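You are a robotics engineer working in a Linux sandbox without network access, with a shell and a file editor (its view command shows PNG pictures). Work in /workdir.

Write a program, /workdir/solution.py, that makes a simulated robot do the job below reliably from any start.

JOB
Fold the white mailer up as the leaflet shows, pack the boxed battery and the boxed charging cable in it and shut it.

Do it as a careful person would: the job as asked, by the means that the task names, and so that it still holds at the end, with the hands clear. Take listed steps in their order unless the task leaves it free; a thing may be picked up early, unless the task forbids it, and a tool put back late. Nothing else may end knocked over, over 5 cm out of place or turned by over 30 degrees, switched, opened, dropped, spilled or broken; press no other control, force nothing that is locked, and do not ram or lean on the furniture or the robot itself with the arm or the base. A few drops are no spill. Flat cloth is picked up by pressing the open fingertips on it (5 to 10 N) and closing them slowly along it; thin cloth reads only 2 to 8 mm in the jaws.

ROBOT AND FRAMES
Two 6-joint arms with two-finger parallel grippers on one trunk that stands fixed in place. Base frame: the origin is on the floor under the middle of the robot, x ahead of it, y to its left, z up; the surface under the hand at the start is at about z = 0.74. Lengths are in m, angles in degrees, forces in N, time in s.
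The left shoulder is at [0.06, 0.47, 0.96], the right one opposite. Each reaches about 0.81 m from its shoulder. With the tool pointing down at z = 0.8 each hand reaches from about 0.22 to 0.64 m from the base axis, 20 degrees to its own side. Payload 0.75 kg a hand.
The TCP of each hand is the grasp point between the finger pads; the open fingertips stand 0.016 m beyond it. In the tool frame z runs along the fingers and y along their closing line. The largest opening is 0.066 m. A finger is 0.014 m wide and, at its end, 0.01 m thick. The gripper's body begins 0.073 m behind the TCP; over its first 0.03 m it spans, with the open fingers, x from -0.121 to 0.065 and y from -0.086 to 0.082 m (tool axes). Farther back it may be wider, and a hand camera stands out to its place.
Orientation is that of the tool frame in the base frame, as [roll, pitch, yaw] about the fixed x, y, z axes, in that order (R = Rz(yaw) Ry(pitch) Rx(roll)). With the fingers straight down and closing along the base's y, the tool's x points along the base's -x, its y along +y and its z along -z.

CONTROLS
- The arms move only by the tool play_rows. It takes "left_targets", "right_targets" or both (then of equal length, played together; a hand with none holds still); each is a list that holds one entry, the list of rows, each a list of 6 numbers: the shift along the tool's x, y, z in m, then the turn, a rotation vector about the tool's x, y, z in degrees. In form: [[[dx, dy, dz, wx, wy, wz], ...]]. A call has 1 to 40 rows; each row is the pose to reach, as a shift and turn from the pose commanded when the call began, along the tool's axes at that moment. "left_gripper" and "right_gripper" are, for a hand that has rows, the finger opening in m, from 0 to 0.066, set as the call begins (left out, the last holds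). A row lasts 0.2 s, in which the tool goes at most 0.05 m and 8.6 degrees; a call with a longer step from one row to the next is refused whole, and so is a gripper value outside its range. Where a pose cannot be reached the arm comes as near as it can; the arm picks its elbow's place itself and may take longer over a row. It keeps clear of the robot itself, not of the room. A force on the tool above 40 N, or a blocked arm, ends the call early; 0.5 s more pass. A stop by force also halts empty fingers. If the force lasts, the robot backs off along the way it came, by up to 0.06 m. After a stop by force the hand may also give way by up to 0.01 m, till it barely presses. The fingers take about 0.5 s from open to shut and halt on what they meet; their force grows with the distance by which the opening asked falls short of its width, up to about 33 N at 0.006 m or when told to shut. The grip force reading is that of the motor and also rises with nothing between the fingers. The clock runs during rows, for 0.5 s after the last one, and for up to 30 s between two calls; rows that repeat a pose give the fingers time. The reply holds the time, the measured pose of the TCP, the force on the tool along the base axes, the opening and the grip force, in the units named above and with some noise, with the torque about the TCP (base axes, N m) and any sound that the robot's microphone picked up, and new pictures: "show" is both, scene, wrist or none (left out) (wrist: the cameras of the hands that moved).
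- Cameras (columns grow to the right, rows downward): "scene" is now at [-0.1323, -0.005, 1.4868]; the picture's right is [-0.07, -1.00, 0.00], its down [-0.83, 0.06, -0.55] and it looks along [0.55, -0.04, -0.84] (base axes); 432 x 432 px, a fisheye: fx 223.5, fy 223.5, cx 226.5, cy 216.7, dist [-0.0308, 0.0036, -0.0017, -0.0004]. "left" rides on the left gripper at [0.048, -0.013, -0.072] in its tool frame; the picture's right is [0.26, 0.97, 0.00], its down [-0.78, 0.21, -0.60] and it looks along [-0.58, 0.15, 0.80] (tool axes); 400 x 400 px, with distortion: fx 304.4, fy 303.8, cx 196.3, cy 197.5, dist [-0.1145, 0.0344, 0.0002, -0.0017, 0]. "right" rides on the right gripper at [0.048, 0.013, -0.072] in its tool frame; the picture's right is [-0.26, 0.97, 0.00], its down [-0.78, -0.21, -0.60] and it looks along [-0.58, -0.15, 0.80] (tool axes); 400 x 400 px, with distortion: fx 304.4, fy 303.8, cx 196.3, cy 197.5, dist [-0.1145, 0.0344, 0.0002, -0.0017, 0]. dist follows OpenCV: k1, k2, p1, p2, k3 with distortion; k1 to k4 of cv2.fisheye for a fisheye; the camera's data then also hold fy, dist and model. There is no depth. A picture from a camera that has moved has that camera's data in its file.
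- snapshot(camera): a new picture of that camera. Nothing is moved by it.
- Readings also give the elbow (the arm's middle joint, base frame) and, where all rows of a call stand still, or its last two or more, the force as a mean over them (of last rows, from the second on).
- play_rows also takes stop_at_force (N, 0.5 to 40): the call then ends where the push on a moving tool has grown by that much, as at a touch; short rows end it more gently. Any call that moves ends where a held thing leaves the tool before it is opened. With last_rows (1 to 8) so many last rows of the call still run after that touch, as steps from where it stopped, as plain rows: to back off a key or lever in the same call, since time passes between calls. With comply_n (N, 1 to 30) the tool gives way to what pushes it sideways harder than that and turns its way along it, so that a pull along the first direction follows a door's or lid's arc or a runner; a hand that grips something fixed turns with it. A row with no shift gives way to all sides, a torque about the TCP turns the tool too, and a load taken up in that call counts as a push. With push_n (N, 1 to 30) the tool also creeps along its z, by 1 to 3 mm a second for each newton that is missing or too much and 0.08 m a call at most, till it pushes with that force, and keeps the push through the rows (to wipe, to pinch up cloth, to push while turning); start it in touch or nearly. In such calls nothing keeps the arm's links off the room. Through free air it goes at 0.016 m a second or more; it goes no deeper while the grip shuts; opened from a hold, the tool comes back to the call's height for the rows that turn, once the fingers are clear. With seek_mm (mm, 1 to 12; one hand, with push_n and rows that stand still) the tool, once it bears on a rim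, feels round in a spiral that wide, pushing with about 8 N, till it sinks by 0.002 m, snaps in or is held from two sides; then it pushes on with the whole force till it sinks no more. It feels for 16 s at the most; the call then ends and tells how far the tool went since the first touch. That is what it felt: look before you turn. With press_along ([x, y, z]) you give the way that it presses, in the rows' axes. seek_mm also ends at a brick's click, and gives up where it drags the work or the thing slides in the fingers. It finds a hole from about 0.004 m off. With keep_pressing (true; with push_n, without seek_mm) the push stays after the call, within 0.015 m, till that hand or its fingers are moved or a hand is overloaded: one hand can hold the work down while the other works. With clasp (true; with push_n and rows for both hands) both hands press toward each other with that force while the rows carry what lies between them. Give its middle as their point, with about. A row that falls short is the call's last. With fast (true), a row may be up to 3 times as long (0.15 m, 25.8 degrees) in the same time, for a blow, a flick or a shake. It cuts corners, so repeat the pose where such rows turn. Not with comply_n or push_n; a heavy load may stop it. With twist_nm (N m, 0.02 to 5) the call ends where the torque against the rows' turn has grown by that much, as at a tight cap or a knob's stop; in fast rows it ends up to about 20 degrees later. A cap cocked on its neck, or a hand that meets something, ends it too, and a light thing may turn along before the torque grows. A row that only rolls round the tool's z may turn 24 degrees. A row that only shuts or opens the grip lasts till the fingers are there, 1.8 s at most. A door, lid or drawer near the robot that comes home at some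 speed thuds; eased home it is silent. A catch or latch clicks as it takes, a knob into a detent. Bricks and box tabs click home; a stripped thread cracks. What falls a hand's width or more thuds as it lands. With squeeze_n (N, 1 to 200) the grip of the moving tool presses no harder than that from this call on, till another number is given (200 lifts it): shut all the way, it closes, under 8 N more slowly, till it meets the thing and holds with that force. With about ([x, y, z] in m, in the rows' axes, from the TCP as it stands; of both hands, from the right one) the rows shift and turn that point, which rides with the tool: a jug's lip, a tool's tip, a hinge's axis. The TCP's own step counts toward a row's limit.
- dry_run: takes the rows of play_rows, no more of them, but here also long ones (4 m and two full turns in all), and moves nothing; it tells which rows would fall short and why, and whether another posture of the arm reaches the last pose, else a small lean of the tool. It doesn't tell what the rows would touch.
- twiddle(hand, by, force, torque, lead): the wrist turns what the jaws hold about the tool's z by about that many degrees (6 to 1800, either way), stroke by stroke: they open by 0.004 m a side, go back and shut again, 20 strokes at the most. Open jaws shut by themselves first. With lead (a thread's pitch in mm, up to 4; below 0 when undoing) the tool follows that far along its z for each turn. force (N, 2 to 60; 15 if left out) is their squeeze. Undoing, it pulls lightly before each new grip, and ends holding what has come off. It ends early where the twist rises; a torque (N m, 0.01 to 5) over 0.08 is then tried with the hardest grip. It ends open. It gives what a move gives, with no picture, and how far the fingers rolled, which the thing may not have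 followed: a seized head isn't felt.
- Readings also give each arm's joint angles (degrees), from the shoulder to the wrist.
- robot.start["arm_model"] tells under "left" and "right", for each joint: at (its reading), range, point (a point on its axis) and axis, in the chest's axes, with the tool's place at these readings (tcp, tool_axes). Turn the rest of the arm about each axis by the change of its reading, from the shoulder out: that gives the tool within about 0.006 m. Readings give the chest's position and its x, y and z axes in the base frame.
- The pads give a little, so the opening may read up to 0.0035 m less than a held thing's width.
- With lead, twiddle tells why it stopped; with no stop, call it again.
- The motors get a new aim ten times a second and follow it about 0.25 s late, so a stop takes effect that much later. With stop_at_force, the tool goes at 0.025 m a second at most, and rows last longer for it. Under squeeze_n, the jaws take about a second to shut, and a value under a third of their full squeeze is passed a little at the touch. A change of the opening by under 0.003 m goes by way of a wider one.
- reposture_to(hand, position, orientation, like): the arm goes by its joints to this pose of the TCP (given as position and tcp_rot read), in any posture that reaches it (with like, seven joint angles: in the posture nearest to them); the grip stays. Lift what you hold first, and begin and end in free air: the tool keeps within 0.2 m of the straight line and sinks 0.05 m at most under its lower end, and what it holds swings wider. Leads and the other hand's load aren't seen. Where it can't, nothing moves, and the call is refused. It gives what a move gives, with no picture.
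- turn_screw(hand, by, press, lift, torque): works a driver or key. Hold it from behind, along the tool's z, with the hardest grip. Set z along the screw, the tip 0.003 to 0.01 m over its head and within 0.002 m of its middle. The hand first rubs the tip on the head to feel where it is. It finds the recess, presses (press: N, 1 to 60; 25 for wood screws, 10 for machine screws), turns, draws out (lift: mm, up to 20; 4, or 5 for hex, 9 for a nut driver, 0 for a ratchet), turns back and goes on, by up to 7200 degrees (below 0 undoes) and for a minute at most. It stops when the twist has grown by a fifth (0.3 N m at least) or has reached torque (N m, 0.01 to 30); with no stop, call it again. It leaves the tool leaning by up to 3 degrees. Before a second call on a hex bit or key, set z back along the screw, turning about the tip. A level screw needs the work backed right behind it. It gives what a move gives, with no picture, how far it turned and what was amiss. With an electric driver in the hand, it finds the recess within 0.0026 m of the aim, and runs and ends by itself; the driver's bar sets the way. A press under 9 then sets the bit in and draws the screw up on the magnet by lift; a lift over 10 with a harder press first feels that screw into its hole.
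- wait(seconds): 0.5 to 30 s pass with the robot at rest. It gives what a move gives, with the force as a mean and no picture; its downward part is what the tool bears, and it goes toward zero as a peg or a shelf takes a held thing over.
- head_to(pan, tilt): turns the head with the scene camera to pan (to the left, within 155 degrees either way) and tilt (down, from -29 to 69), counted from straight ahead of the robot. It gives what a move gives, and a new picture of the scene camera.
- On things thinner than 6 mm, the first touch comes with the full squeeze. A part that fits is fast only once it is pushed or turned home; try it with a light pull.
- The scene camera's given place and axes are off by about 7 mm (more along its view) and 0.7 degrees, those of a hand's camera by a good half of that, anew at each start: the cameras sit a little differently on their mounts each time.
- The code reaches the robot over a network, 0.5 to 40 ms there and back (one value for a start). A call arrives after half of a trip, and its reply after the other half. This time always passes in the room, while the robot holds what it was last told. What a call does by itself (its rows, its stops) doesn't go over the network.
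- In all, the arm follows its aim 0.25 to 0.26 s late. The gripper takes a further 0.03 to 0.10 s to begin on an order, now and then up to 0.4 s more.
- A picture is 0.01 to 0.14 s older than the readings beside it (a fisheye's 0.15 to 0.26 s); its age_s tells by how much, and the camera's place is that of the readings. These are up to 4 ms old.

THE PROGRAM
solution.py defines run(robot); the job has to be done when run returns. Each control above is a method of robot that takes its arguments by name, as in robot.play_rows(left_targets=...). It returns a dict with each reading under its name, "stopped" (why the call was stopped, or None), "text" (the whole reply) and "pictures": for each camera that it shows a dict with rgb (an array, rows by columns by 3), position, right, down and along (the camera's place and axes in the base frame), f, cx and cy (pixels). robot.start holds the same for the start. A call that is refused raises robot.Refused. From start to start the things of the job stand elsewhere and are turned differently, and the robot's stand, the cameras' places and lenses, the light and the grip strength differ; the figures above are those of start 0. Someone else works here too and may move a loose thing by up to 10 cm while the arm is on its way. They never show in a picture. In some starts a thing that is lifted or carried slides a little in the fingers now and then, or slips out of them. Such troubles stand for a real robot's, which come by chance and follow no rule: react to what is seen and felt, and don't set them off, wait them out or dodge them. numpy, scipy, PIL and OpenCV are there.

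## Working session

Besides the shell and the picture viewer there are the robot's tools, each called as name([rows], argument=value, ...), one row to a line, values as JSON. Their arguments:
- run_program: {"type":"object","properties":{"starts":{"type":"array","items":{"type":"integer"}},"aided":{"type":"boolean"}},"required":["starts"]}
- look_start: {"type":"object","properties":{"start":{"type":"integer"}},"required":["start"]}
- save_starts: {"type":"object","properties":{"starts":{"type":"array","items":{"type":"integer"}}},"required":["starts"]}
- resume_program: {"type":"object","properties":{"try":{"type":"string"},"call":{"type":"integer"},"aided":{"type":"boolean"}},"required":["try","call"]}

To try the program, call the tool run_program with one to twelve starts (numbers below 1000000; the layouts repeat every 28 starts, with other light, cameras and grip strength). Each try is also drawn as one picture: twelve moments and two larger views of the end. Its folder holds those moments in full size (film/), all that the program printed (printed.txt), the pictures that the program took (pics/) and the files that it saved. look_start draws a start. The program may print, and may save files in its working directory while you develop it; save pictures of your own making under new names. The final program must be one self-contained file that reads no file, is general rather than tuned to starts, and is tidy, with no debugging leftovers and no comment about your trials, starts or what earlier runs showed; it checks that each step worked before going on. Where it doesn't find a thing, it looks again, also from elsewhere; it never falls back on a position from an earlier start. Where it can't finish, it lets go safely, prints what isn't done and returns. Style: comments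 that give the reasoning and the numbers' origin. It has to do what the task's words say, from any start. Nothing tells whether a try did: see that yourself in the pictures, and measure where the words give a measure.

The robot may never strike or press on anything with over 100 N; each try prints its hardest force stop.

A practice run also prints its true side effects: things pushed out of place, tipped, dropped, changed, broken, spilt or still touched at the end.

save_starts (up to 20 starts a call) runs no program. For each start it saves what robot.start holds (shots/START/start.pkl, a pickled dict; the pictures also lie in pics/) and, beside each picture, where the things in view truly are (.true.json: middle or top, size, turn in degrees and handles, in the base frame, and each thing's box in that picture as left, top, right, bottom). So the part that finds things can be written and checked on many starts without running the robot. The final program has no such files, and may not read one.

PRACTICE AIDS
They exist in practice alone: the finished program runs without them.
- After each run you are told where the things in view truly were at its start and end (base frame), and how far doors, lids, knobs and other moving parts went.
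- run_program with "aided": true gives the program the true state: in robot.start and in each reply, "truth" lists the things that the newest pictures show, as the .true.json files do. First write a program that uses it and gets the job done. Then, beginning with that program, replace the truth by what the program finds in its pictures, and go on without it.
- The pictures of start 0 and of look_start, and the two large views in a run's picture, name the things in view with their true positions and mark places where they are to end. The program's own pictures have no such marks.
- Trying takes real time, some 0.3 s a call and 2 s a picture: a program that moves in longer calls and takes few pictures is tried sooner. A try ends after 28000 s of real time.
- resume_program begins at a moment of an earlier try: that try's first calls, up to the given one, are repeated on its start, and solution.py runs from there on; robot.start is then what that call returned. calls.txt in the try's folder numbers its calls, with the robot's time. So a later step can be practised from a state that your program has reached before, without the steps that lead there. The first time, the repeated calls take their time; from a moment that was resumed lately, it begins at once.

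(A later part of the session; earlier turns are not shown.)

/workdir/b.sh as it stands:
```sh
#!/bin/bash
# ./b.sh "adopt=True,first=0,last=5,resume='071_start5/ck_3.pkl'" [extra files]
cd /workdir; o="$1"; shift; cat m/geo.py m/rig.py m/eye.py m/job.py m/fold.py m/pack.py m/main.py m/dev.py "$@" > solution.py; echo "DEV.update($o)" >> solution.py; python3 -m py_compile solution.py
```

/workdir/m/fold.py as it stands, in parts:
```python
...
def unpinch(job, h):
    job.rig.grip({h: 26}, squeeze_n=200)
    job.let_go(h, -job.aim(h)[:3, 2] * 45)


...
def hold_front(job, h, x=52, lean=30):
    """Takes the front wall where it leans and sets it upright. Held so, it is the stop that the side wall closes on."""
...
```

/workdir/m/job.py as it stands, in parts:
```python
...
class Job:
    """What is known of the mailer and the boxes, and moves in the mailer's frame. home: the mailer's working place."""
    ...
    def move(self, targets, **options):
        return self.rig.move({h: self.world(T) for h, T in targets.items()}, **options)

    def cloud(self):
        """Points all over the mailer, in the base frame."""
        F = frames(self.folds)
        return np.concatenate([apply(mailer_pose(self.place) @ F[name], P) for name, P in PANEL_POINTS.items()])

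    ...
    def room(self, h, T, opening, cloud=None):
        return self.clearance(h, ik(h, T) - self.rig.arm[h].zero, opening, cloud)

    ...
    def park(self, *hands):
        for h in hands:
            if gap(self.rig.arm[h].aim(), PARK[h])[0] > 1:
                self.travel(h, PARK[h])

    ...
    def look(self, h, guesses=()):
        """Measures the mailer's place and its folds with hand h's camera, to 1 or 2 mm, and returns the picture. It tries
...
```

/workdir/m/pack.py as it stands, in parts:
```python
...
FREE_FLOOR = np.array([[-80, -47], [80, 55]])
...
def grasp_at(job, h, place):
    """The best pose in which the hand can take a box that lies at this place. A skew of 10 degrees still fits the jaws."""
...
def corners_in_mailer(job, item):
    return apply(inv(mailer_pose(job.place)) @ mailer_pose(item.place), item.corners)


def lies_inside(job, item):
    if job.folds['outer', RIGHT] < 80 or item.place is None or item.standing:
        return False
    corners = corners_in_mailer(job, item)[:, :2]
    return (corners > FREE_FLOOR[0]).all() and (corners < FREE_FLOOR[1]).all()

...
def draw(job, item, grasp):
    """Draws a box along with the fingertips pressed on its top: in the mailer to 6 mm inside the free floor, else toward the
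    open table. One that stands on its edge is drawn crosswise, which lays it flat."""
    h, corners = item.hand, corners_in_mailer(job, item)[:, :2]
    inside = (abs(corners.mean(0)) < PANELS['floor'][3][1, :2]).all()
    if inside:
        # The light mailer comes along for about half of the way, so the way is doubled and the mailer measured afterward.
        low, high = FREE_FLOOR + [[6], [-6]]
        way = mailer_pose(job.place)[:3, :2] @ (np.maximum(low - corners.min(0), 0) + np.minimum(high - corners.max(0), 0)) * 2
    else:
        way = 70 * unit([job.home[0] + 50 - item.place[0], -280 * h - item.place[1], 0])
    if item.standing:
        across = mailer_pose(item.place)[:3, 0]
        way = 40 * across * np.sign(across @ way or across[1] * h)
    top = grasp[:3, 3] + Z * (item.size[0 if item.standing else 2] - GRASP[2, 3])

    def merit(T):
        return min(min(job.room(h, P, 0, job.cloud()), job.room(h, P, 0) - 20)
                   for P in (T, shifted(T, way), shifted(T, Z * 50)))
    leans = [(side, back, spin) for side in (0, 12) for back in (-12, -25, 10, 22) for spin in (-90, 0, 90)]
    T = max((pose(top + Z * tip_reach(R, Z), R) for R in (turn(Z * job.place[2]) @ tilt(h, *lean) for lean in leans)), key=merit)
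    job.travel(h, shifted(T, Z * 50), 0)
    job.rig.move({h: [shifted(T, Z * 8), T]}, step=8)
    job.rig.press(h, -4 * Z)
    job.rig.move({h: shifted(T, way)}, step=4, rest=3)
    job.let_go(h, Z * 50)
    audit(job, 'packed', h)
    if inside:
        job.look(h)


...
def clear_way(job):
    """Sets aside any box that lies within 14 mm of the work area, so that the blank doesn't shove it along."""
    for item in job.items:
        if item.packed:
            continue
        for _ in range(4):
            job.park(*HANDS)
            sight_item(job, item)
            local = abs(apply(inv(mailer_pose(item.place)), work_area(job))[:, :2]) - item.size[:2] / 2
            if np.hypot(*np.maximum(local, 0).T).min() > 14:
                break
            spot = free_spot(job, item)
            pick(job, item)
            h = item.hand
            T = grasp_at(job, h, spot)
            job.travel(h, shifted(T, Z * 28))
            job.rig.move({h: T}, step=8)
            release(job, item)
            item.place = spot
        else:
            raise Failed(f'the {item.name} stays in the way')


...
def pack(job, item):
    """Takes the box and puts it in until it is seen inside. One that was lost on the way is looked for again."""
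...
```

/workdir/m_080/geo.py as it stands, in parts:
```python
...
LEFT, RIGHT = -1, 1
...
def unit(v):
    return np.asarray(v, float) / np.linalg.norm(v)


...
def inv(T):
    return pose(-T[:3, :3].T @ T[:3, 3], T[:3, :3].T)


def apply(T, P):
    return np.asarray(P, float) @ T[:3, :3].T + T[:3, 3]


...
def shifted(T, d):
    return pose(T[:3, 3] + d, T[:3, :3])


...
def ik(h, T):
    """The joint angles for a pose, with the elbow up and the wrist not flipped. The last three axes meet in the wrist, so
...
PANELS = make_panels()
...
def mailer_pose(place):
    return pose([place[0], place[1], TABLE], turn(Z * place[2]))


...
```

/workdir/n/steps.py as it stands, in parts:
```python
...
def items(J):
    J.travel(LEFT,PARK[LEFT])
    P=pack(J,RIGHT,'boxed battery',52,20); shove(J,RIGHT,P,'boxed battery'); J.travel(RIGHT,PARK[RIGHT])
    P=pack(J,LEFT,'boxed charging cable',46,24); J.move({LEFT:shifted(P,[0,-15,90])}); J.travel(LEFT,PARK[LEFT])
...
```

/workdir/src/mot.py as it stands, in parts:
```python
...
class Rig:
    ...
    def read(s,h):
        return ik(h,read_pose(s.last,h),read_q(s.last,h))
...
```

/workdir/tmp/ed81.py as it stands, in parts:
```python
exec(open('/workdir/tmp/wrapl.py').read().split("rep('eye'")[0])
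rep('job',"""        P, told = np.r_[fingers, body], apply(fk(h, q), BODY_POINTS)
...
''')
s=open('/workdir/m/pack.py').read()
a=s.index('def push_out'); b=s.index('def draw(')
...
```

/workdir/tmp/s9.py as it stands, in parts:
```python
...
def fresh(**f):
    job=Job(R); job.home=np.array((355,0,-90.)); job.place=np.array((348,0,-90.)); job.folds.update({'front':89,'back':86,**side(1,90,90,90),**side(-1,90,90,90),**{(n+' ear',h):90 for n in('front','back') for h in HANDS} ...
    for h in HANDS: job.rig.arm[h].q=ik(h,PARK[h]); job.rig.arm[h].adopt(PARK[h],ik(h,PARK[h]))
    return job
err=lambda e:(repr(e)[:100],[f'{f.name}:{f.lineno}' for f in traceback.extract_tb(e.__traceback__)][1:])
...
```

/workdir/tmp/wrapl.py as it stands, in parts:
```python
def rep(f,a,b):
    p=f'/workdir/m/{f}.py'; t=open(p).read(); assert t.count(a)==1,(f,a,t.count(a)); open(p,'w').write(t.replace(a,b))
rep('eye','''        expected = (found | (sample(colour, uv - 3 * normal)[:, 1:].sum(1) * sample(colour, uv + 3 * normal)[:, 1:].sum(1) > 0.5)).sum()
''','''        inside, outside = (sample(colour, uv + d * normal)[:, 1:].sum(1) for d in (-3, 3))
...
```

```bash
cd /workdir; export OMP_NUM_THREADS=1; cat > tmp/ed82.py <<'E'
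exec(open('/workdir/tmp/wrapl.py').read().split("rep('eye'")[0])
rep('pack','''    return apply(inv(mailer_pose(job.place)) @ mailer_pose(item.place), item.corners)


def lies_inside(job, item):
    if job.folds['outer', RIGHT] < 80 or item.place is None or item.standing:
        return False
    corners = corners_in_mailer(job, item)[:, :2]
''','''    return apply(inv(mailer_pose(job.place)) @ mailer_pose(item.place), item.corners)[:, :2]


def in_tray(job, item):
    """Whether the walls are up and the middle of the box is between them."""
    return job.folds['outer', RIGHT] > 80 and (abs(corners_in_mailer(job, item).mean(0)) < PANELS['floor'][3][1, :2]).all()


def lies_inside(job, item):
    """Whether the box lies flat in the mailer, where it lets the lid shut."""
    if item.place is None or item.standing or not in_tray(job, item):
        return False
    corners = corners_in_mailer(job, item)
''')
s=open('/workdir/m/pack.py').read()
a=s.index("    h, corners = item.hand, corners_in_mailer(job, item)[:, :2]\n"); b=s.index("    else:\n        way = 70")
open('/workdir/m/pack.py','w').write(s[:a]+'''    h, inside = item.hand, in_tray(job, item)
    if inside:
        # The card slides on the table more easily than the box does on the card, so the other hand holds the mailer.
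        job.park(h)
        hold_front(job, -h, 58)
        corners, (low, high) = corners_in_mailer(job, item), FREE_FLOOR + [[6], [-6]]
        way = mailer_pose(job.place)[:3, :2] @ (np.maximum(low - corners.min(0), 0) + np.minimum(high - corners.max(0), 0))
'''+s[b:])
rep('pack','''    job.rig.move({h: shifted(T, way)}, step=4, rest=3)
''','''    # Under the friction the soft arm trails its aim by up to 6 mm.
    job.rig.move({h: shifted(T, way + 6 * unit(way))}, step=4, rest=3)
''')
rep('pack','''    if inside:
        job.look(h)
''','''    if inside:
        unpinch(job, -h)
''')
rep('pack',"for side in (0, 12) for back","for side in (0, 12, 28) for back")
rep('pack','''            if np.hypot(*np.maximum(local, 0).T).min() > 14:''','''            if np.hypot(*np.maximum(local, 0).T).min() > 14 or in_tray(job, item):''')
E
python3 tmp/ed82.py; ./b.sh ""; cat > tmp/s11.py <<'E'
exec(open('/workdir/tmp/s9.py').read().split("_p=pinch")[0])
_t=Job.travel
def tr(s,h,T,o=None,**k):
    if o==0:
        c=s.cloud(); P=shifted(T,-Z*50); print('  room',round(s.room(h,P,0,c)),round(s.room(h,P,0)),'q',ik(h,P).round(),'R',(inv(mailer_pose(s.place))@T)[:3,2].round(2),end=' ')
    return _t(s,h,T,o,**k)
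Job.travel=tr
for k,x,y,yaw,st in ((0,58,-8,0,0),(1,-62,-10,0,0),(0,37,-8,0,0),(1,-35,-13,0,0),(0,15,-10,0,0),(0,2,-10,0,0),(0,42,20,90,0),(1,-40,-25,90,0),(0,5,-25,90,0),(0,35,-3,40,0),(1,-60,0,0,1),(0,60,0,0,1),(0,10,0,0,1)):
    job=fresh(); it=job.items[k]; it.standing=st; it.place=np.r_[apply(mailer_pose(job.place),[x,y,0])[:2],yaw-90]
    try: draw(job,it,grasp_at(job,it.hand,it.place)); print(k,x,y,yaw,st,'ok')
    except Exception as e: print(k,x,y,yaw,st,'FAIL',*err(e))
E
time python3 tmp/s11.py
```

```text
  room 5 30 q [ 60.  40.  88. -14.  47. 160.] R [ 0.   0.2 -1. ] HANDS 14 14
HANDS 15 17
HANDS 16 17
HANDS 17 18
0 58 -8 0 0 ok
  room 3 34 q [ 60.  39.  90. -14.  47. 160.] R [ 0.   0.2 -1. ] HANDS 14 16
1 -62 -10 0 0 ok
  room 4 32 q [ 59.  37.  94.  -7.  33. 154.] R [-0.2  0.2 -1. ] 0 37 -8 0 0 ok
  room 7 30 q [ 59.  37.  94.  -8.  33. 155.] R [ 0.2  0.2 -1. ] 1 -35 -13 0 0 ok
  room 5 16 q [  56.   35.  102.   23.   13. -145.] R [-0.5  0.2 -0.9] HANDS 10 16
HANDS 11 16
HANDS 12 16
HANDS 13 16
HANDS 14 16
0 15 -10 0 0 ok
  room 4 24 q [ 57.  37.  99.  19.  15. 130.] R [-0.5  0.2 -0.9] HANDS 10 15
HANDS 14 14
0 2 -10 0 0 ok
  room -6 42 q [  51.   35.  103.   33.   15. -159.] R [-0.5  0.2 -0.9] 0 42 20 90 0 ok
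  room -1 34 q [ 60.  35.  97.  -9.  31. 157.] R [ 0.2  0.2 -1. ] HANDS 14 17
1 -40 -25 90 0 ok
  room -6 26 q [ 59.  36. 102.  18.  13. 132.] R [-0.5  0.2 -0.9] HANDS 10 17
HANDS 14 17
0 5 -25 90 0 ok
  room -2 26 q [  54.   34.  105.   31.   13. -154.] R [-0.5  0.2 -0.9] 0 35 -3 40 0 ok
  room 7 45 q [  52.   27.  110.   31.   15. -156.] R [ 0.5  0.2 -0.9] 1 -60 0 0 1 ok
  room 10 47 q [  52.   27.  110.   29.   16. -154.] R [-0.5  0.2 -0.9] 0 60 0 0 1 ok
  room -15 27 q [  48.   39.   85.   37.   47. -156.] R [-0.5 -0.2 -0.9] 0 10 0 0 1 FAIL Failed('no free way for the right hand') ['draw:1725', 'tr:6', 'travel:995']
real	0m49.433s
user	0m48.686s
sys	0m0.128s
```

```bash
cd /workdir; export OMP_NUM_THREADS=1; grep -n "corners_in_mailer" m/*.py | cut -c1-170; python3 - <<'E'
s=open('tmp/inj.py').read(); a=s.index('PLANS='); b=s.index('F={}')
open('tmp/inj.py','w').write(s[:a]+"PLANS=[('drop:cable:0.7',),('drop:battery:0.8',),('drop:cable:0.8',),('drop:battery:0.9','drop:cable:0.75'),('drop:battery:0.8','drop:cable:0.9'),('drop:battery:0.66',),('drop:battery:0.76',),('drop:cable:0.66',)]\n"+s[b:])
E
rm -rf tmp/locks/*; ./b.sh "" tmp/inj.py; python3 tmp/fake.py
```

```text
m/pack.py:38:def corners_in_mailer(job, item):
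m/pack.py:44:    return job.folds['outer', RIGHT] > 80 and (abs(corners_in_mailer(job, item).mean(0)) < PANELS['floor'][3][1, :2]).all()
m/pack.py:51:    corners = corners_in_mailer(job, item)
m/pack.py:81:        corners, (low, high) = corners_in_mailer(job, item), FREE_FLOOR + [[6], [-6]]
m/pack.py:215:    others = [corners_in_mailer(job, other)[:, 0] for other in job.items if other.packed]
(304, -8, -81) (345, 0, -90) FAIL lock the left side KeyError('plan') ['<lambda>:1929', 'fold_side:1476', 'seat:2091', 'due:2079']
```

run_program(starts=[168,170,172,174,176,179,180,185], aided=true)

```text
start 168: the program ran to its end; ended at 1124 s after 546 calls; force stops 0; side effects: none; picture: runs/082_start168/film.png
truly, at the start (base frame, m): white mailer middle [0.354, -0.003, 0.741], turned -66.0 degrees; boxed battery middle [0.414, -0.304, 0.748], turned -157.0 degrees; white mailer inside top [0.357, -0.002, 0.742], turned -66.0 degrees; boxed charging cable middle [0.39, 0.247, 0.749], turned -104.0 degrees; white mailer left back ear middle [0.381, 0.132, 0.741], turned to 0.0 degrees (shut 90.0, open 0.0); white mailer left lid wing middle [0.461, 0.16, 0.741], turned to 0.0 degrees (shut 90.0, open 0.0); white mailer left wall top middle [0.291, 0.135, 0.741], turned to 0.0 degrees (shut 90.0, open 0.0); white mailer left inner wall middle [0.279, 0.163, 0.741], turned to 0.0 degrees (shut 90.0, open 0.0); white mailer left outer wall middle [0.304, 0.106, 0.741], turned to -0.0 degrees (shut 90.0, open 0.0); white mailer back wall middle [0.429, 0.031, 0.741], turned to -0.0 degrees (shut 90.0, open 0.0); white mailer lid middle [0.503, 0.064, 0.741], turned to -0.0 degrees (shut 90.0, open 0.0); white mailer left front ear middle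 [0.234, 0.065, 0.741], turned to -0.0 degrees (shut 90.0, open 0.0); white mailer tuck flap middle [0.574, 0.096, 0.741], turned to -0.0 degrees (shut 90.0, open 0.0); white mailer right front ear middle [0.326, -0.138, 0.741], turned to -0.0 degrees (shut 90.0, open 0.0); white mailer front wall middle [0.279, -0.037, 0.741], turned to 0.0 degrees (shut 90.0, open 0.0); white mailer right outer wall middle [0.403, -0.113, 0.741], turned to -0.0 degrees (shut 90.0, open 0.0)
truly, at the end (base frame, m): replacement screen middle [0.305, -0.483, 0.754], turned -90.0 degrees; purple phone middle [0.305, -0.575, 0.757], turned -90.0 degrees; pressure plate middle [0.465, -0.483, 0.757], turned -90.0 degrees; phone board middle [0.385, -0.575, 0.746], turned -90.0 degrees; folded blue t-shirt middle [0.405, 0.596, 0.769], turned -89.0 degrees; folded blue t-shirt middle [0.411, 0.588, 0.749], turned -91.0 degrees; foam pad middle [0.465, -0.575, 0.755], turned -90.0 degrees; bed pad middle [0.305, -0.667, 0.755], turned -90.0 degrees; end stop middle [0.43, -0.669, 0.76], turned -90.0 degrees; white mailer left outer wall middle [0.326, 0.08, 0.77], turned to 89.5 degrees (shut 90.0, open 0.0); white mailer left back ear middle [0.359, 0.081, 0.77], turned to 89.4 degrees (shut 90.0, open 0.0); white mailer left lid wing middle [0.332, 0.071, 0.777], turned to 92.4 degrees (shut 90.0, open 0.0); end stop middle [0.498, -0.669, 0.76], turned -90.0 degrees; white mailer lid middle [0.341, -0.01, 0.798], turned to 94.8 degrees (shut 90.0, open 0.0)
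truly, parts that move: white mailer left back ear turns from 90 (shut) to 0 (open) degrees: 0 at the start, -72 to 146.4 on the way, 89.4 at the end; white mailer left lid wing turns from 90 (shut) to 0 (open) degrees: 0 at the start, 0 to 158 on the way, 92.4 at the end; white mailer left wall top turns from 90 (shut) to 0 (open) degrees: 0 at the start, -0.3 to 102.4 on the way, 88.6 at the end; white mailer left inner wall turns from 90 (shut) to 0 (open) degrees: 0 at the start, 0 to 107.8 on the way, 90.7 at the end; white mailer left outer wall turns from 90 (shut) to 0 (open) degrees: -0 at the start, -0 to 90.5 on the way, 89.5 at the end; white mailer back wall turns from 90 (shut) to 0 (open) degrees: -0 at the start, -0.1 to 101.3 on the way, 85.8 at the end; white mailer lid turns from 90 (shut) to 0 (open) degrees: -0 at the start, -2.7 to 94.8 on the way, 94.8 at the end; white mailer left front ear turns from 90 (shut) to 0 (open) degrees: -0 at the start, -22 to 150.8 on the way, 89.5 at the end

start 170: the program ran to its end; ended at 1168 s after 558 calls; force stops 0; side effects: none; picture: runs/082_start170/film.png
truly, at the start (base frame, m): white mailer middle [0.365, 0.01, 0.741], turned -100.0 degrees; boxed battery middle [0.45, -0.31, 0.748], turned -30.0 degrees; white mailer inside top [0.369, 0.009, 0.742], turned -100.0 degrees; boxed charging cable middle [0.343, 0.289, 0.749], turned 66.0 degrees; white mailer left inner wall middle [0.396, 0.19, 0.741], turned to 0.0 degrees (shut 90.0, open 0.0); white mailer left wall top middle [0.391, 0.159, 0.741], turned to 0.0 degrees (shut 90.0, open 0.0); white mailer left outer wall middle [0.385, 0.128, 0.741], turned to -0.0 degrees (shut 90.0, open 0.0); white mailer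 left front ear middle [0.304, 0.134, 0.741], turned to -0.0 degrees (shut 90.0, open 0.0); white mailer left back ear middle [0.464, 0.107, 0.741], turned to 0.0 degrees (shut 90.0, open 0.0); white mailer right inner wall middle [0.335, -0.17, 0.741], turned to 0.0 degrees (shut 90.0, open 0.0); white mailer right wall top middle [0.34, -0.139, 0.741], turned to 0.0 degrees (shut 90.0, open 0.0); white mailer right outer wall middle [0.345, -0.108, 0.741], turned to -0.0 degrees (shut 90.0, open 0.0); white mailer right back ear middle [0.427, -0.114, 0.741], turned to 0.0 degrees (shut 90.0, open 0.0); white mailer front wall middle [0.284, 0.024, 0.741], turned to 0.0 degrees (shut 90.0, open 0.0); white mailer left lid wing middle [0.546, 0.085, 0.741], turned to 0.0 degrees (shut 90.0, open 0.0); white mailer back wall middle [0.447, -0.004, 0.741], turned to -0.0 degrees (shut 90.0, open 0.0)
truly, at the end (base frame, m): replacement screen middle [0.355, -0.483, 0.754], turned -90.0 degrees; purple phone middle [0.355, -0.575, 0.757], turned -90.0 degrees; phone board middle [0.435, -0.575, 0.746], turned -90.0 degrees; pressure plate middle [0.515, -0.483, 0.757], turned -90.0 degrees; folded blue t-shirt middle [0.455, 0.596, 0.769], turned -89.0 degrees; folded blue t-shirt middle [0.461, 0.588, 0.749], turned -91.0 degrees; bed pad middle [0.355, -0.667, 0.755], turned -90.0 degrees; foam pad middle [0.515, -0.575, 0.755], turned -90.0 degrees; white mailer left outer wall middle [0.355, 0.097, 0.77], turned to 89.5 degrees (shut 90.0, open 0.0); white mailer left lid wing middle [0.357, 0.086, 0.778], turned to 96.4 degrees (shut 90.0, open 0.0); white mailer left back ear middle [0.386, 0.093, 0.77], turned to 89.4 degrees (shut 90.0, open 0.0); end stop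 middle [0.48, -0.669, 0.76], turned -90.0 degrees; end stop middle [0.548, -0.669, 0.76], turned -90.0 degrees; white mailer lid middle [0.354, 0.006, 0.799], turned to 92.6 degrees (shut 90.0, open 0.0)
truly, parts that move: white mailer left inner wall turns from 90 (shut) to 0 (open) degrees: 0 at the start, 0 to 108.3 on the way, 90.5 at the end; white mailer left wall top turns from 90 (shut) to 0 (open) degrees: 0 at the start, -0.1 to 102.9 on the way, 88.8 at the end; white mailer left outer wall turns from 90 (shut) to 0 (open) degrees: -0 at the start, -0 to 90.5 on the way, 89.5 at the end; white mailer left front ear turns from 90 (shut) to 0 (open) degrees: -0 at the start, -25.3 to 150.7 on the way, 89.5 at the end; white mailer left back ear turns from 90 (shut) to 0 (open) degrees: 0 at the start, -73.1 to 148.8 on the way, 89.4 at the end; white mailer right inner wall turns from 90 (shut) to 0 (open) degrees: 0 at the start, 0 to 108.7 on the way, 90.4 at the end; white mailer right wall top turns from 90 (shut) to 0 (open) degrees: 0 at the start, -0.7 to 103.2 on the way, 88.8 at the end; white mailer right outer wall turns from 90 (shut) to 0 (open) degrees: -0 at the start, -4.3 to 90.5 on the way, 89.5 at the end

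start 172: the program ran to its end; ended at 1058 s after 502 calls; force stops 0; side effects: none; picture: runs/082_start172/film.png
truly, at the start (base frame, m): white mailer middle [0.288, 0.027, 0.741], turned -111.0 degrees; boxed battery middle [0.321, -0.375, 0.748], turned -117.0 degrees; white mailer inside top [0.292, 0.026, 0.742], turned -111.0 degrees; boxed charging cable middle [0.51, 0.336, 0.749], turned -18.0 degrees; white mailer right lid wing middle [0.404, -0.13, 0.741], turned to 0.0 degrees (shut 90.0, open 0.0); white mailer left outer wall middle [0.332, 0.139, 0.741], turned to -0.0 degrees (shut 90.0, open 0.0); white mailer right back ear middle [0.322, -0.107, 0.741], turned to 0.0 degrees (shut 90.0, open 0.0); white mailer left wall top middle [0.343, 0.168, 0.741], turned to 0.0 degrees (shut 90.0, open 0.0); white mailer left back ear middle [0.404, 0.101, 0.741], turned to 0.0 degrees (shut 90.0, open 0.0); white mailer left inner wall middle [0.355, 0.196, 0.741], turned to 0.0 degrees (shut 90.0, open 0.0); white mailer left front ear middle [0.254, 0.161, 0.741], turned to -0.0 degrees (shut 90.0, open 0.0); white mailer back wall middle [0.365, -0.003, 0.741], turned to -0.0 degrees (shut 90.0, open 0.0); white mailer right inner wall middle [0.221, -0.142, 0.741], turned to 0.0 degrees (shut 90.0, open 0.0); white mailer front wall middle [0.211, 0.057, 0.741], turned to 0.0 degrees (shut 90.0, open 0.0); white mailer lid middle [0.44, -0.033, 0.741], turned to -0.0 degrees (shut 90.0, open 0.0); white mailer right outer wall middle [0.244, -0.085, 0.741], turned to -0.0 degrees (shut 90.0, open 0.0)
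truly, at the end (base frame, m): replacement screen middle [0.305, -0.483, 0.754], turned -90.0 degrees; purple phone middle [0.305, -0.575, 0.757], turned -90.0 degrees; pressure plate middle [0.465, -0.483, 0.757], turned -90.0 degrees; folded blue t-shirt middle [0.405, 0.596, 0.769], turned -89.0 degrees; phone board middle [0.385, -0.575, 0.746], turned -90.0 degrees; folded blue t-shirt middle [0.411, 0.588, 0.749], turned -91.0 degrees; foam pad middle [0.465, -0.575, 0.755], turned -90.0 degrees; bed pad middle [0.305, -0.667, 0.755], turned -90.0 degrees; white mailer left outer wall middle [0.342, 0.096, 0.77], turned to 89.5 degrees (shut 90.0, open 0.0); end stop middle [0.43, -0.669, 0.76], turned -90.0 degrees; white mailer left lid wing middle [0.346, 0.086, 0.777], turned to 95.1 degrees (shut 90.0, open 0.0); white mailer left back ear middle [0.374, 0.093, 0.77], turned to 89.4 degrees (shut 90.0, open 0.0); end stop middle [0.498, -0.669, 0.76], turned -90.0 degrees; white mailer lid middle [0.345, 0.005, 0.799], turned to 93.8 degrees (shut 90.0, open 0.0)
truly, parts that move: white mailer right lid wing turns from 90 (shut) to 0 (open) degrees: 0 at the start, 0 to 160.7 on the way, 94 at the end; white mailer left outer wall turns from 90 (shut) to 0 (open) degrees: -0 at the start, -0 to 90.5 on the way, 89.5 at the end; white mailer right back ear turns from 90 (shut) to 0 (open) degrees: 0 at the start, -18.1 to 149.6 on the way, 89.4 at the end; white mailer left wall top turns from 90 (shut) to 0 (open) degrees: 0 at the start, 0 to 102.6 on the way, 88.1 at the end; white mailer left back ear turns from 90 (shut) to 0 (open) degrees: 0 at the start, -71.6 to 146.6 on the way, 89.4 at the end; white mailer left inner wall turns from 90 (shut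) to 0 (open) degrees: 0 at the start, 0 to 108.3 on the way, 91.2 at the end; white mailer left front ear turns from 90 (shut) to 0 (open) degrees: -0 at the start, -24.3 to 147.9 on the way, 89.5 at the end; white mailer back wall turns from 90 (shut) to 0 (open) degrees: -0 at the start, -0.1 to 148.6 on the way, 86.5 at the end

start 174: the program ran to its end; ended at 1100 s after 531 calls; force stops 0; side effects: none; picture: runs/082_start174/film.png
truly, at the start (base frame, m): white mailer middle [0.333, -0.018, 0.741], turned -74.0 degrees; boxed battery middle [0.557, -0.361, 0.748], turned 66.0 degrees; white mailer inside top [0.337, -0.017, 0.742], turned -74.0 degrees; boxed charging cable middle [0.316, 0.289, 0.749], turned 64.0 degrees; white mailer left outer wall middle [0.301, 0.098, 0.741], turned to -0.0 degrees (shut 90.0, open 0.0); white mailer left wall top middle [0.292, 0.128, 0.741], turned to 0.0 degrees (shut 90.0, open 0.0); white mailer left back ear middle [0.381, 0.112, 0.741], turned to 0.0 degrees (shut 90.0, open 0.0); white mailer left inner wall middle [0.284, 0.157, 0.741], turned to 0.0 degrees (shut 90.0, open 0.0); white mailer left front ear middle [0.225, 0.068, 0.741], turned to -0.0 degrees (shut 90.0, open 0.0); white mailer left lid wing middle [0.464, 0.127, 0.741], turned to 0.0 degrees (shut 90.0, open 0.0); white mailer back wall middle [0.413, 0.005, 0.741], turned to -0.0 degrees (shut 90.0, open 0.0); white mailer front wall middle [0.254, -0.04, 0.741], turned to 0.0 degrees (shut 90.0, open 0.0); white mailer lid middle [0.491, 0.027, 0.741], turned to -0.0 degrees (shut 90.0, open 0.0); white mailer right front ear middle [0.286, -0.147, 0.741], turned to -0.0 degrees (shut 90.0, open 0.0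); white mailer right outer wall middle [0.366, -0.133, 0.741], turned to -0.0 degrees (shut 90.0, open 0.0); white mailer right wall top middle [0.375, -0.163, 0.741], turned to 0.0 degrees (shut 90.0, open 0.0)
truly, at the end (base frame, m): replacement screen middle [0.355, -0.533, 0.754], turned -90.0 degrees; folded blue t-shirt middle [0.455, 0.546, 0.769], turned -89.0 degrees; folded blue t-shirt middle [0.461, 0.538, 0.749], turned -91.0 degrees; purple phone middle [0.355, -0.625, 0.757], turned -90.0 degrees; pressure plate middle [0.515, -0.533, 0.757], turned -90.0 degrees; phone board middle [0.435, -0.625, 0.746], turned -90.0 degrees; foam pad middle [0.515, -0.625, 0.755], turned -90.0 degrees; white mailer left outer wall middle [0.343, 0.084, 0.77], turned to 89.5 degrees (shut 90.0, open 0.0); white mailer left lid wing middle [0.346, 0.073, 0.777], turned to 96.4 degrees (shut 90.0, open 0.0); white mailer left back ear middle [0.374, 0.082, 0.77], turned to 89.4 degrees (shut 90.0, open 0.0); bed pad middle [0.355, -0.717, 0.755], turned -90.0 degrees; end stop middle [0.48, -0.719, 0.76], turned -90.0 degrees; white mailer lid middle [0.348, -0.007, 0.799], turned to 93.1 degrees (shut 90.0, open 0.0)
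truly, parts that move: white mailer left outer wall turns from 90 (shut) to 0 (open) degrees: -0 at the start, -0 to 90.6 on the way, 89.5 at the end; white mailer left wall top turns from 90 (shut) to 0 (open) degrees: 0 at the start, 0 to 102.4 on the way, 90.2 at the end; white mailer left back ear turns from 90 (shut) to 0 (open) degrees: 0 at the start, -72.6 to 145.6 on the way, 89.4 at the end; white mailer left inner wall turns from 90 (shut) to 0 (open) degrees: 0 at the start, 0 to 109.9 on the way, 89.1 at the end; white mailer left front ear turns from 90 (shut) to 0 (open) degrees: -0 at the start, -26 to 150.3 on the way, 89.5 at the end; white mailer left lid wing turns from 90 (shut) to 0 (open) degrees: 0 at the start, 0 to 164.4 on the way, 96.4 at the end; white mailer back wall turns from 90 (shut) to 0 (open) degrees: -0 at the start, -0.1 to 149.1 on the way, 87.1 at the end; white mailer front wall turns from 90 (shut) to 0 (open) degrees: 0 at the start, 0 to 148.6 on the way, 89.2 at the end

start 176: the program ran to its end; ended at 1126 s after 544 calls; force stops 0; side effects: none; picture: runs/082_start176/film.png
truly, at the start (base frame, m): white mailer middle [0.337, -0.063, 0.741], turned -89.0 degrees; boxed battery middle [0.456, -0.395, 0.748], turned -55.0 degrees; white mailer inside top [0.341, -0.063, 0.742], turned -89.0 degrees; boxed charging cable middle [0.355, 0.252, 0.749], turned -154.0 degrees; white mailer left wall top middle [0.335, 0.088, 0.741], turned to 0.0 degrees (shut 90.0, open 0.0); white mailer left outer wall middle [0.336, 0.057, 0.741], turned to -0.0 degrees (shut 90.0, open 0.0); white mailer left inner wall middle [0.335, 0.119, 0.741], turned to 0.0 degrees (shut 90.0, open 0.0);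 white mailer left back ear middle [0.417, 0.05, 0.741], turned to 0.0 degrees (shut 90.0, open 0.0); white mailer left front ear middle [0.255, 0.048, 0.741], turned to -0.0 degrees (shut 90.0, open 0.0); white mailer right inner wall middle [0.34, -0.245, 0.741], turned to 0.0 degrees (shut 90.0, open 0.0); white mailer left lid wing middle [0.501, 0.043, 0.741], turned to 0.0 degrees (shut 90.0, open 0.0); white mailer back wall middle [0.42, -0.062, 0.741], turned to -0.0 degrees (shut 90.0, open 0.0); white mailer right back ear middle [0.42, -0.174, 0.741], turned to 0.0 degrees (shut 90.0, open 0.0); pressure plate middle [0.465, -0.533, 0.757], turned -90.0 degrees; white mailer front wall middle [0.255, -0.064, 0.741], turned to 0.0 degrees (shut 90.0, open 0.0); white mailer right lid wing middle [0.504, -0.165, 0.741], turned to 0.0 degrees (shut 90.0, open 0.0)
truly, at the end (base frame, m): replacement screen middle [0.305, -0.533, 0.754], turned -90.0 degrees; folded blue t-shirt middle [0.405, 0.546, 0.769], turned -89.0 degrees; folded blue t-shirt middle [0.411, 0.538, 0.749], turned -91.0 degrees; pressure plate middle [0.465, -0.533, 0.757], turned -90.0 degrees; purple phone middle [0.305, -0.625, 0.757], turned -90.0 degrees; phone board middle [0.385, -0.625, 0.746], turned -90.0 degrees; foam pad middle [0.465, -0.625, 0.755], turned -90.0 degrees; white mailer left outer wall middle [0.347, 0.078, 0.77], turned to 89.5 degrees (shut 90.0, open 0.0); bed pad middle [0.305, -0.717, 0.755], turned -90.0 degrees; white mailer left lid wing middle [0.351, 0.068, 0.776], turned to 94.8 degrees (shut 90.0, open 0.0); white mailer left back ear middle [0.379, 0.076, 0.77], turned to 89.4 degrees (shut 90.0, open 0.0); end stop middle [0.43, -0.719, 0.76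], turned -90.0 degrees; white mailer lid middle [0.353, -0.013, 0.798], turned to 94.6 degrees (shut 90.0, open 0.0); white mailer tuck flap middle [0.299, -0.014, 0.77], turned to 84.4 degrees (shut 90.0, open 0.0); white mailer front wall middle [0.293, -0.014, 0.77], turned to 84.3 degrees (shut 90.0, open 0.0); end stop middle [0.498, -0.719, 0.76], turned -90.0 degrees
truly, parts that move: white mailer left wall top turns from 90 (shut) to 0 (open) degrees: 0 at the start, -0.1 to 102.1 on the way, 88.3 at the end; white mailer left outer wall turns from 90 (shut) to 0 (open) degrees: -0 at the start, -0.1 to 90.5 on the way, 89.5 at the end; white mailer left inner wall turns from 90 (shut) to 0 (open) degrees: 0 at the start, 0 to 109 on the way, 91 at the end; white mailer left back ear turns from 90 (shut) to 0 (open) degrees: 0 at the start, -72.9 to 145.9 on the way, 89.4 at the end; white mailer left front ear turns from 90 (shut) to 0 (open) degrees: -0 at the start, -25.7 to 148.6 on the way, 89.4 at the end; white mailer right inner wall turns from 90 (shut) to 0 (open) degrees: 0 at the start, 0 to 108.2 on the way, 90.5 at the end; white mailer left lid wing turns from 90 (shut) to 0 (open) degrees: 0 at the start, 0 to 162.1 on the way, 94.8 at the end; white mailer back wall turns from 90 (shut) to 0 (open) degrees: -0 at the start, -0.1 to 102.3 on the way, 87 at the end

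start 179: the program ran to its end; ended at 1315 s after 614 calls; force stops 0; side effects: none; picture: runs/082_start179/film.png
truly, at the start (base frame, m): white mailer middle [0.356, 0.086, 0.741], turned -102.0 degrees; boxed battery middle [0.336, -0.231, 0.748], turned -92.0 degrees; white mailer inside top [0.36, 0.085, 0.742], turned -102.0 degrees; boxed charging cable middle [0.383, 0.418, 0.749], turned -177.0 degrees; white mailer right outer wall middle [0.332, -0.031, 0.741], turned to -0.0 degrees (shut 90.0, open 0.0); white mailer right wall top middle [0.326, -0.062, 0.741], turned to 0.0 degrees (shut 90.0, open 0.0); white mailer right back ear middle [0.413, -0.04, 0.741], turned to 0.0 degrees (shut 90.0, open 0.0); white mailer right inner wall middle [0.319, -0.092, 0.741], turned to 0.0 degrees (shut 90.0, open 0.0); white mailer right front ear middle [0.254, -0.007, 0.741], turned to -0.0 degrees (shut 90.0, open 0.0); white mailer back wall middle [0.437, 0.07, 0.741], turned to -0.0 degrees (shut 90.0, open 0.0); white mailer right lid wing middle [0.497, -0.049, 0.741], turned to 0.0 degrees (shut 90.0, open 0.0); white mailer front wall middle [0.275, 0.103, 0.741], turned to 0.0 degrees (shut 90.0, open 0.0); white mailer lid middle [0.516, 0.053, 0.741], turned to -0.0 degrees (shut 90.0, open 0.0); white mailer left inner wall middle [0.392, 0.265, 0.741], turned to 0.0 degrees (shut 90.0, open 0.0); white mailer left wall top middle [0.386, 0.234, 0.741], turned to 0.0 degrees (shut 90.0, open 0.0); white mailer left back ear middle [0.458, 0.179, 0.741], turned to 0.0 degrees (shut 90.0, open 0.0)
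truly, at the end (base frame, m): replacement screen middle [0.355, -0.383, 0.754], turned -90.0 degrees; purple phone middle [0.355, -0.475, 0.757], turned -90.0 degrees; phone board middle [0.435, -0.475, 0.746], turned -90.0 degrees; bed pad middle [0.355, -0.567, 0.755], turned -90.0 degrees; pressure plate middle [0.515, -0.383, 0.757], turned -90.0 degrees; foam pad middle [0.515, -0.475, 0.755], turned -90.0 degrees; end stop middle [0.48, -0.569, 0.76], turned -90.0 degrees; end stop middle [0.548, -0.569, 0.76], turned -90.0 degrees; white mailer left outer wall middle [0.351, 0.094, 0.77], turned to 89.5 degrees (shut 90.0, open 0.0); white mailer left lid wing middle [0.355, 0.084, 0.777], turned to 95.1 degrees (shut 90.0, open 0.0); white mailer left back ear middle [0.383, 0.092, 0.77], turned to 89.4 degrees (shut 90.0, open 0.0); folded blue t-shirt middle [0.455, 0.696, 0.769], turned -89.0 degrees; folded blue t-shirt middle [0.461, 0.688, 0.749], turned -91.0 degrees
truly, parts that move: white mailer right outer wall turns from 90 (shut) to 0 (open) degrees: -0 at the start, -3.4 to 90.5 on the way, 89.5 at the end; white mailer right wall top turns from 90 (shut) to 0 (open) degrees: 0 at the start, -0.9 to 103.2 on the way, 89.1 at the end; white mailer right back ear turns from 90 (shut) to 0 (open) degrees: 0 at the start, -19.8 to 150 on the way, 89.4 at the end; white mailer right inner wall turns from 90 (shut) to 0 (open) degrees: 0 at the start, 0 to 107.9 on the way, 90.2 at the end; white mailer right front ear turns from 90 (shut) to 0 (open) degrees: -0 at the start, -26.9 to 149.5 on the way, 89.5 at the end; white mailer back wall turns from 90 (shut) to 0 (open) degrees: -0 at the start, -0.1 to 102.1 on the way, 86.5 at the end; white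 mailer right lid wing turns from 90 (shut) to 0 (open) degrees: 0 at the start, 0 to 157.2 on the way, 92 at the end; white mailer front wall turns from 90 (shut) to 0 (open) degrees: 0 at the start, 0 to 148.9 on the way, 89.7 at the end
Trying to pack the cable: the cable could not be picked up.

start 180: the program ran to its end; ended at 1193 s after 554 calls; force stops 0; side effects: none; picture: runs/082_start180/film.png
truly, at the start (base frame, m): white mailer middle [0.297, 0.068, 0.741], turned -91.0 degrees; boxed battery middle [0.538, -0.212, 0.748], turned 123.0 degrees; white mailer inside top [0.301, 0.068, 0.742], turned -91.0 degrees; boxed charging cable middle [0.521, 0.329, 0.749], turned 27.0 degrees; white mailer left back ear middle [0.381, 0.178, 0.741], turned to 0.0 degrees (shut 90.0, open 0.0); white mailer left wall top middle [0.301, 0.219, 0.741], turned to 0.0 degrees (shut 90.0, open 0.0); white mailer left outer wall middle [0.3, 0.188, 0.741], turned to -0.0 degrees (shut 90.0, open 0.0); white mailer right outer wall middle [0.294, -0.052, 0.741], turned to -0.0 degrees (shut 90.0, open 0.0); white mailer left inner wall middle [0.302, 0.25, 0.741], turned to 0.0 degrees (shut 90.0, open 0.0); white mailer right wall top middle [0.293, -0.083, 0.741], turned to 0.0 degrees (shut 90.0, open 0.0); white mailer right inner wall middle [0.292, -0.114, 0.741], turned to 0.0 degrees (shut 90.0, open 0.0); white mailer right front ear middle [0.213, -0.042, 0.741], turned to -0.0 degrees (shut 90.0, open 0.0); white mailer left lid wing middle [0.465, 0.168, 0.741], turned to 0.0 degrees (shut 90.0, open 0.0); white mailer right back ear middle [0.375, -0.046, 0.741], turned to 0.0 degrees (shut 90.0, open 0.0); white mailer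 back wall middle [0.38, 0.066, 0.741], turned to -0.0 degrees (shut 90.0, open 0.0); white mailer left front ear middle [0.219, 0.182, 0.741], turned to -0.0 degrees (shut 90.0, open 0.0)
truly, at the end (base frame, m): replacement screen middle [0.305, -0.433, 0.754], turned -90.0 degrees; purple phone middle [0.305, -0.525, 0.757], turned -90.0 degrees; phone board middle [0.385, -0.525, 0.746], turned -90.0 degrees; pressure plate middle [0.465, -0.433, 0.757], turned -90.0 degrees; foam pad middle [0.465, -0.525, 0.755], turned -90.0 degrees; bed pad middle [0.305, -0.617, 0.755], turned -90.0 degrees; end stop middle [0.43, -0.619, 0.76], turned -90.0 degrees; folded blue t-shirt middle [0.405, 0.646, 0.769], turned -89.0 degrees; folded blue t-shirt middle [0.411, 0.638, 0.749], turned -91.0 degrees; end stop middle [0.498, -0.619, 0.76], turned -90.0 degrees; white mailer left outer wall middle [0.337, 0.092, 0.77], turned to 89.5 degrees (shut 90.0, open 0.0); white mailer left lid wing middle [0.34, 0.081, 0.778], turned to 95.5 degrees (shut 90.0, open 0.0); white mailer left back ear middle [0.369, 0.089, 0.77], turned to 89.4 degrees (shut 90.0, open 0.0)
truly, parts that move: white mailer left back ear turns from 90 (shut) to 0 (open) degrees: 0 at the start, -72.3 to 145.7 on the way, 89.4 at the end; white mailer left wall top turns from 90 (shut) to 0 (open) degrees: 0 at the start, -0.3 to 102.8 on the way, 88.2 at the end; white mailer left outer wall turns from 90 (shut) to 0 (open) degrees: -0 at the start, -0 to 90.5 on the way, 89.5 at the end; white mailer right outer wall turns from 90 (shut) to 0 (open) degrees: -0 at the start, -2.8 to 90.5 on the way, 89.5 at the end; white mailer left inner wall turns from 90 (shut) to 0 (open) degrees: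 0 at the start, 0 to 109.1 on the way, 91.1 at the end; white mailer right wall top turns from 90 (shut) to 0 (open) degrees: 0 at the start, -1 to 102.8 on the way, 89.4 at the end; white mailer right inner wall turns from 90 (shut) to 0 (open) degrees: 0 at the start, 0 to 108.6 on the way, 89.9 at the end; white mailer right front ear turns from 90 (shut) to 0 (open) degrees: -0 at the start, -18.6 to 146.1 on the way, 89.5 at the end

start 185: the program ran to its end; ended at 1104 s after 527 calls; force stops 0; side effects: none; picture: runs/082_start185/film.png
truly, at the start (base frame, m): white mailer middle [0.358, -0.087, 0.741], turned -90.0 degrees; boxed battery middle [0.325, -0.464, 0.748], turned 175.0 degrees; white mailer inside top [0.362, -0.087, 0.742], turned -90.0 degrees; boxed charging cable middle [0.469, 0.268, 0.749], turned -71.0 degrees; white mailer left inner wall middle [0.356, 0.095, 0.741], turned to 0.0 degrees (shut 90.0, open 0.0); white mailer left wall top middle [0.356, 0.064, 0.741], turned to 0.0 degrees (shut 90.0, open 0.0); white mailer left outer wall middle [0.357, 0.033, 0.741], turned to -0.0 degrees (shut 90.0, open 0.0); white mailer left front ear middle [0.276, 0.024, 0.741], turned to -0.0 degrees (shut 90.0, open 0.0); white mailer right inner wall middle [0.359, -0.269, 0.741], turned to 0.0 degrees (shut 90.0, open 0.0); white mailer left back ear middle [0.438, 0.025, 0.741], turned to 0.0 degrees (shut 90.0, open 0.0); white mailer right wall top middle [0.359, -0.238, 0.741], turned to 0.0 degrees (shut 90.0, open 0.0); white mailer right back ear middle [0.439, -0.198, 0.741], turned to 0.0 degrees (shut 90.0, open 0.0); white mailer right outer wall middle [0.359, -0.207, 0.741], turned to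 -0.0 degrees (shut 90.0, open 0.0); white mailer left lid wing middle [0.522, 0.018, 0.741], turned to 0.0 degrees (shut 90.0, open 0.0); white mailer front wall middle [0.276, -0.088, 0.741], turned to 0.0 degrees (shut 90.0, open 0.0); white mailer right lid wing middle [0.524, -0.19, 0.741], turned to 0.0 degrees (shut 90.0, open 0.0)
truly, at the end (base frame, m): folded blue t-shirt middle [0.455, 0.496, 0.769], turned -89.0 degrees; folded blue t-shirt middle [0.461, 0.488, 0.749], turned -91.0 degrees; replacement screen middle [0.355, -0.583, 0.754], turned -90.0 degrees; pressure plate middle [0.515, -0.583, 0.757], turned -90.0 degrees; purple phone middle [0.355, -0.675, 0.757], turned -90.0 degrees; phone board middle [0.435, -0.675, 0.746], turned -90.0 degrees; white mailer left outer wall middle [0.337, 0.079, 0.77], turned to 89.5 degrees (shut 90.0, open 0.0); white mailer left back ear middle [0.369, 0.078, 0.77], turned to 89.4 degrees (shut 90.0, open 0.0); white mailer left lid wing middle [0.341, 0.069, 0.777], turned to 95.2 degrees (shut 90.0, open 0.0); foam pad middle [0.515, -0.675, 0.755], turned -90.0 degrees; white mailer lid middle [0.346, -0.012, 0.798], turned to 94.5 degrees (shut 90.0, open 0.0); bed pad middle [0.355, -0.767, 0.755], turned -90.0 degrees
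truly, parts that move: white mailer left inner wall turns from 90 (shut) to 0 (open) degrees: 0 at the start, 0 to 109.1 on the way, 90.6 at the end; white mailer left wall top turns from 90 (shut) to 0 (open) degrees: 0 at the start, -0.1 to 103.1 on the way, 88.6 at the end; white mailer left outer wall turns from 90 (shut) to 0 (open) degrees: -0 at the start, -0 to 90.5 on the way, 89.5 at the end; white mailer left front ear turns from 90 (shut) to 0 (open) degrees: -0 at the start, -21 to 148.2 on the way, 89.5 at the end; white mailer right inner wall turns from 90 (shut) to 0 (open) degrees: 0 at the start, 0 to 108.6 on the way, 90.6 at the end; white mailer left back ear turns from 90 (shut) to 0 (open) degrees: 0 at the start, -71.5 to 147.7 on the way, 89.4 at the end; white mailer right wall top turns from 90 (shut) to 0 (open) degrees: 0 at the start, -0.6 to 103.2 on the way, 88.8 at the end; white mailer right back ear turns from 90 (shut) to 0 (open) degrees: 0 at the start, -18.8 to 148.8 on the way, 89.4 at the end
```

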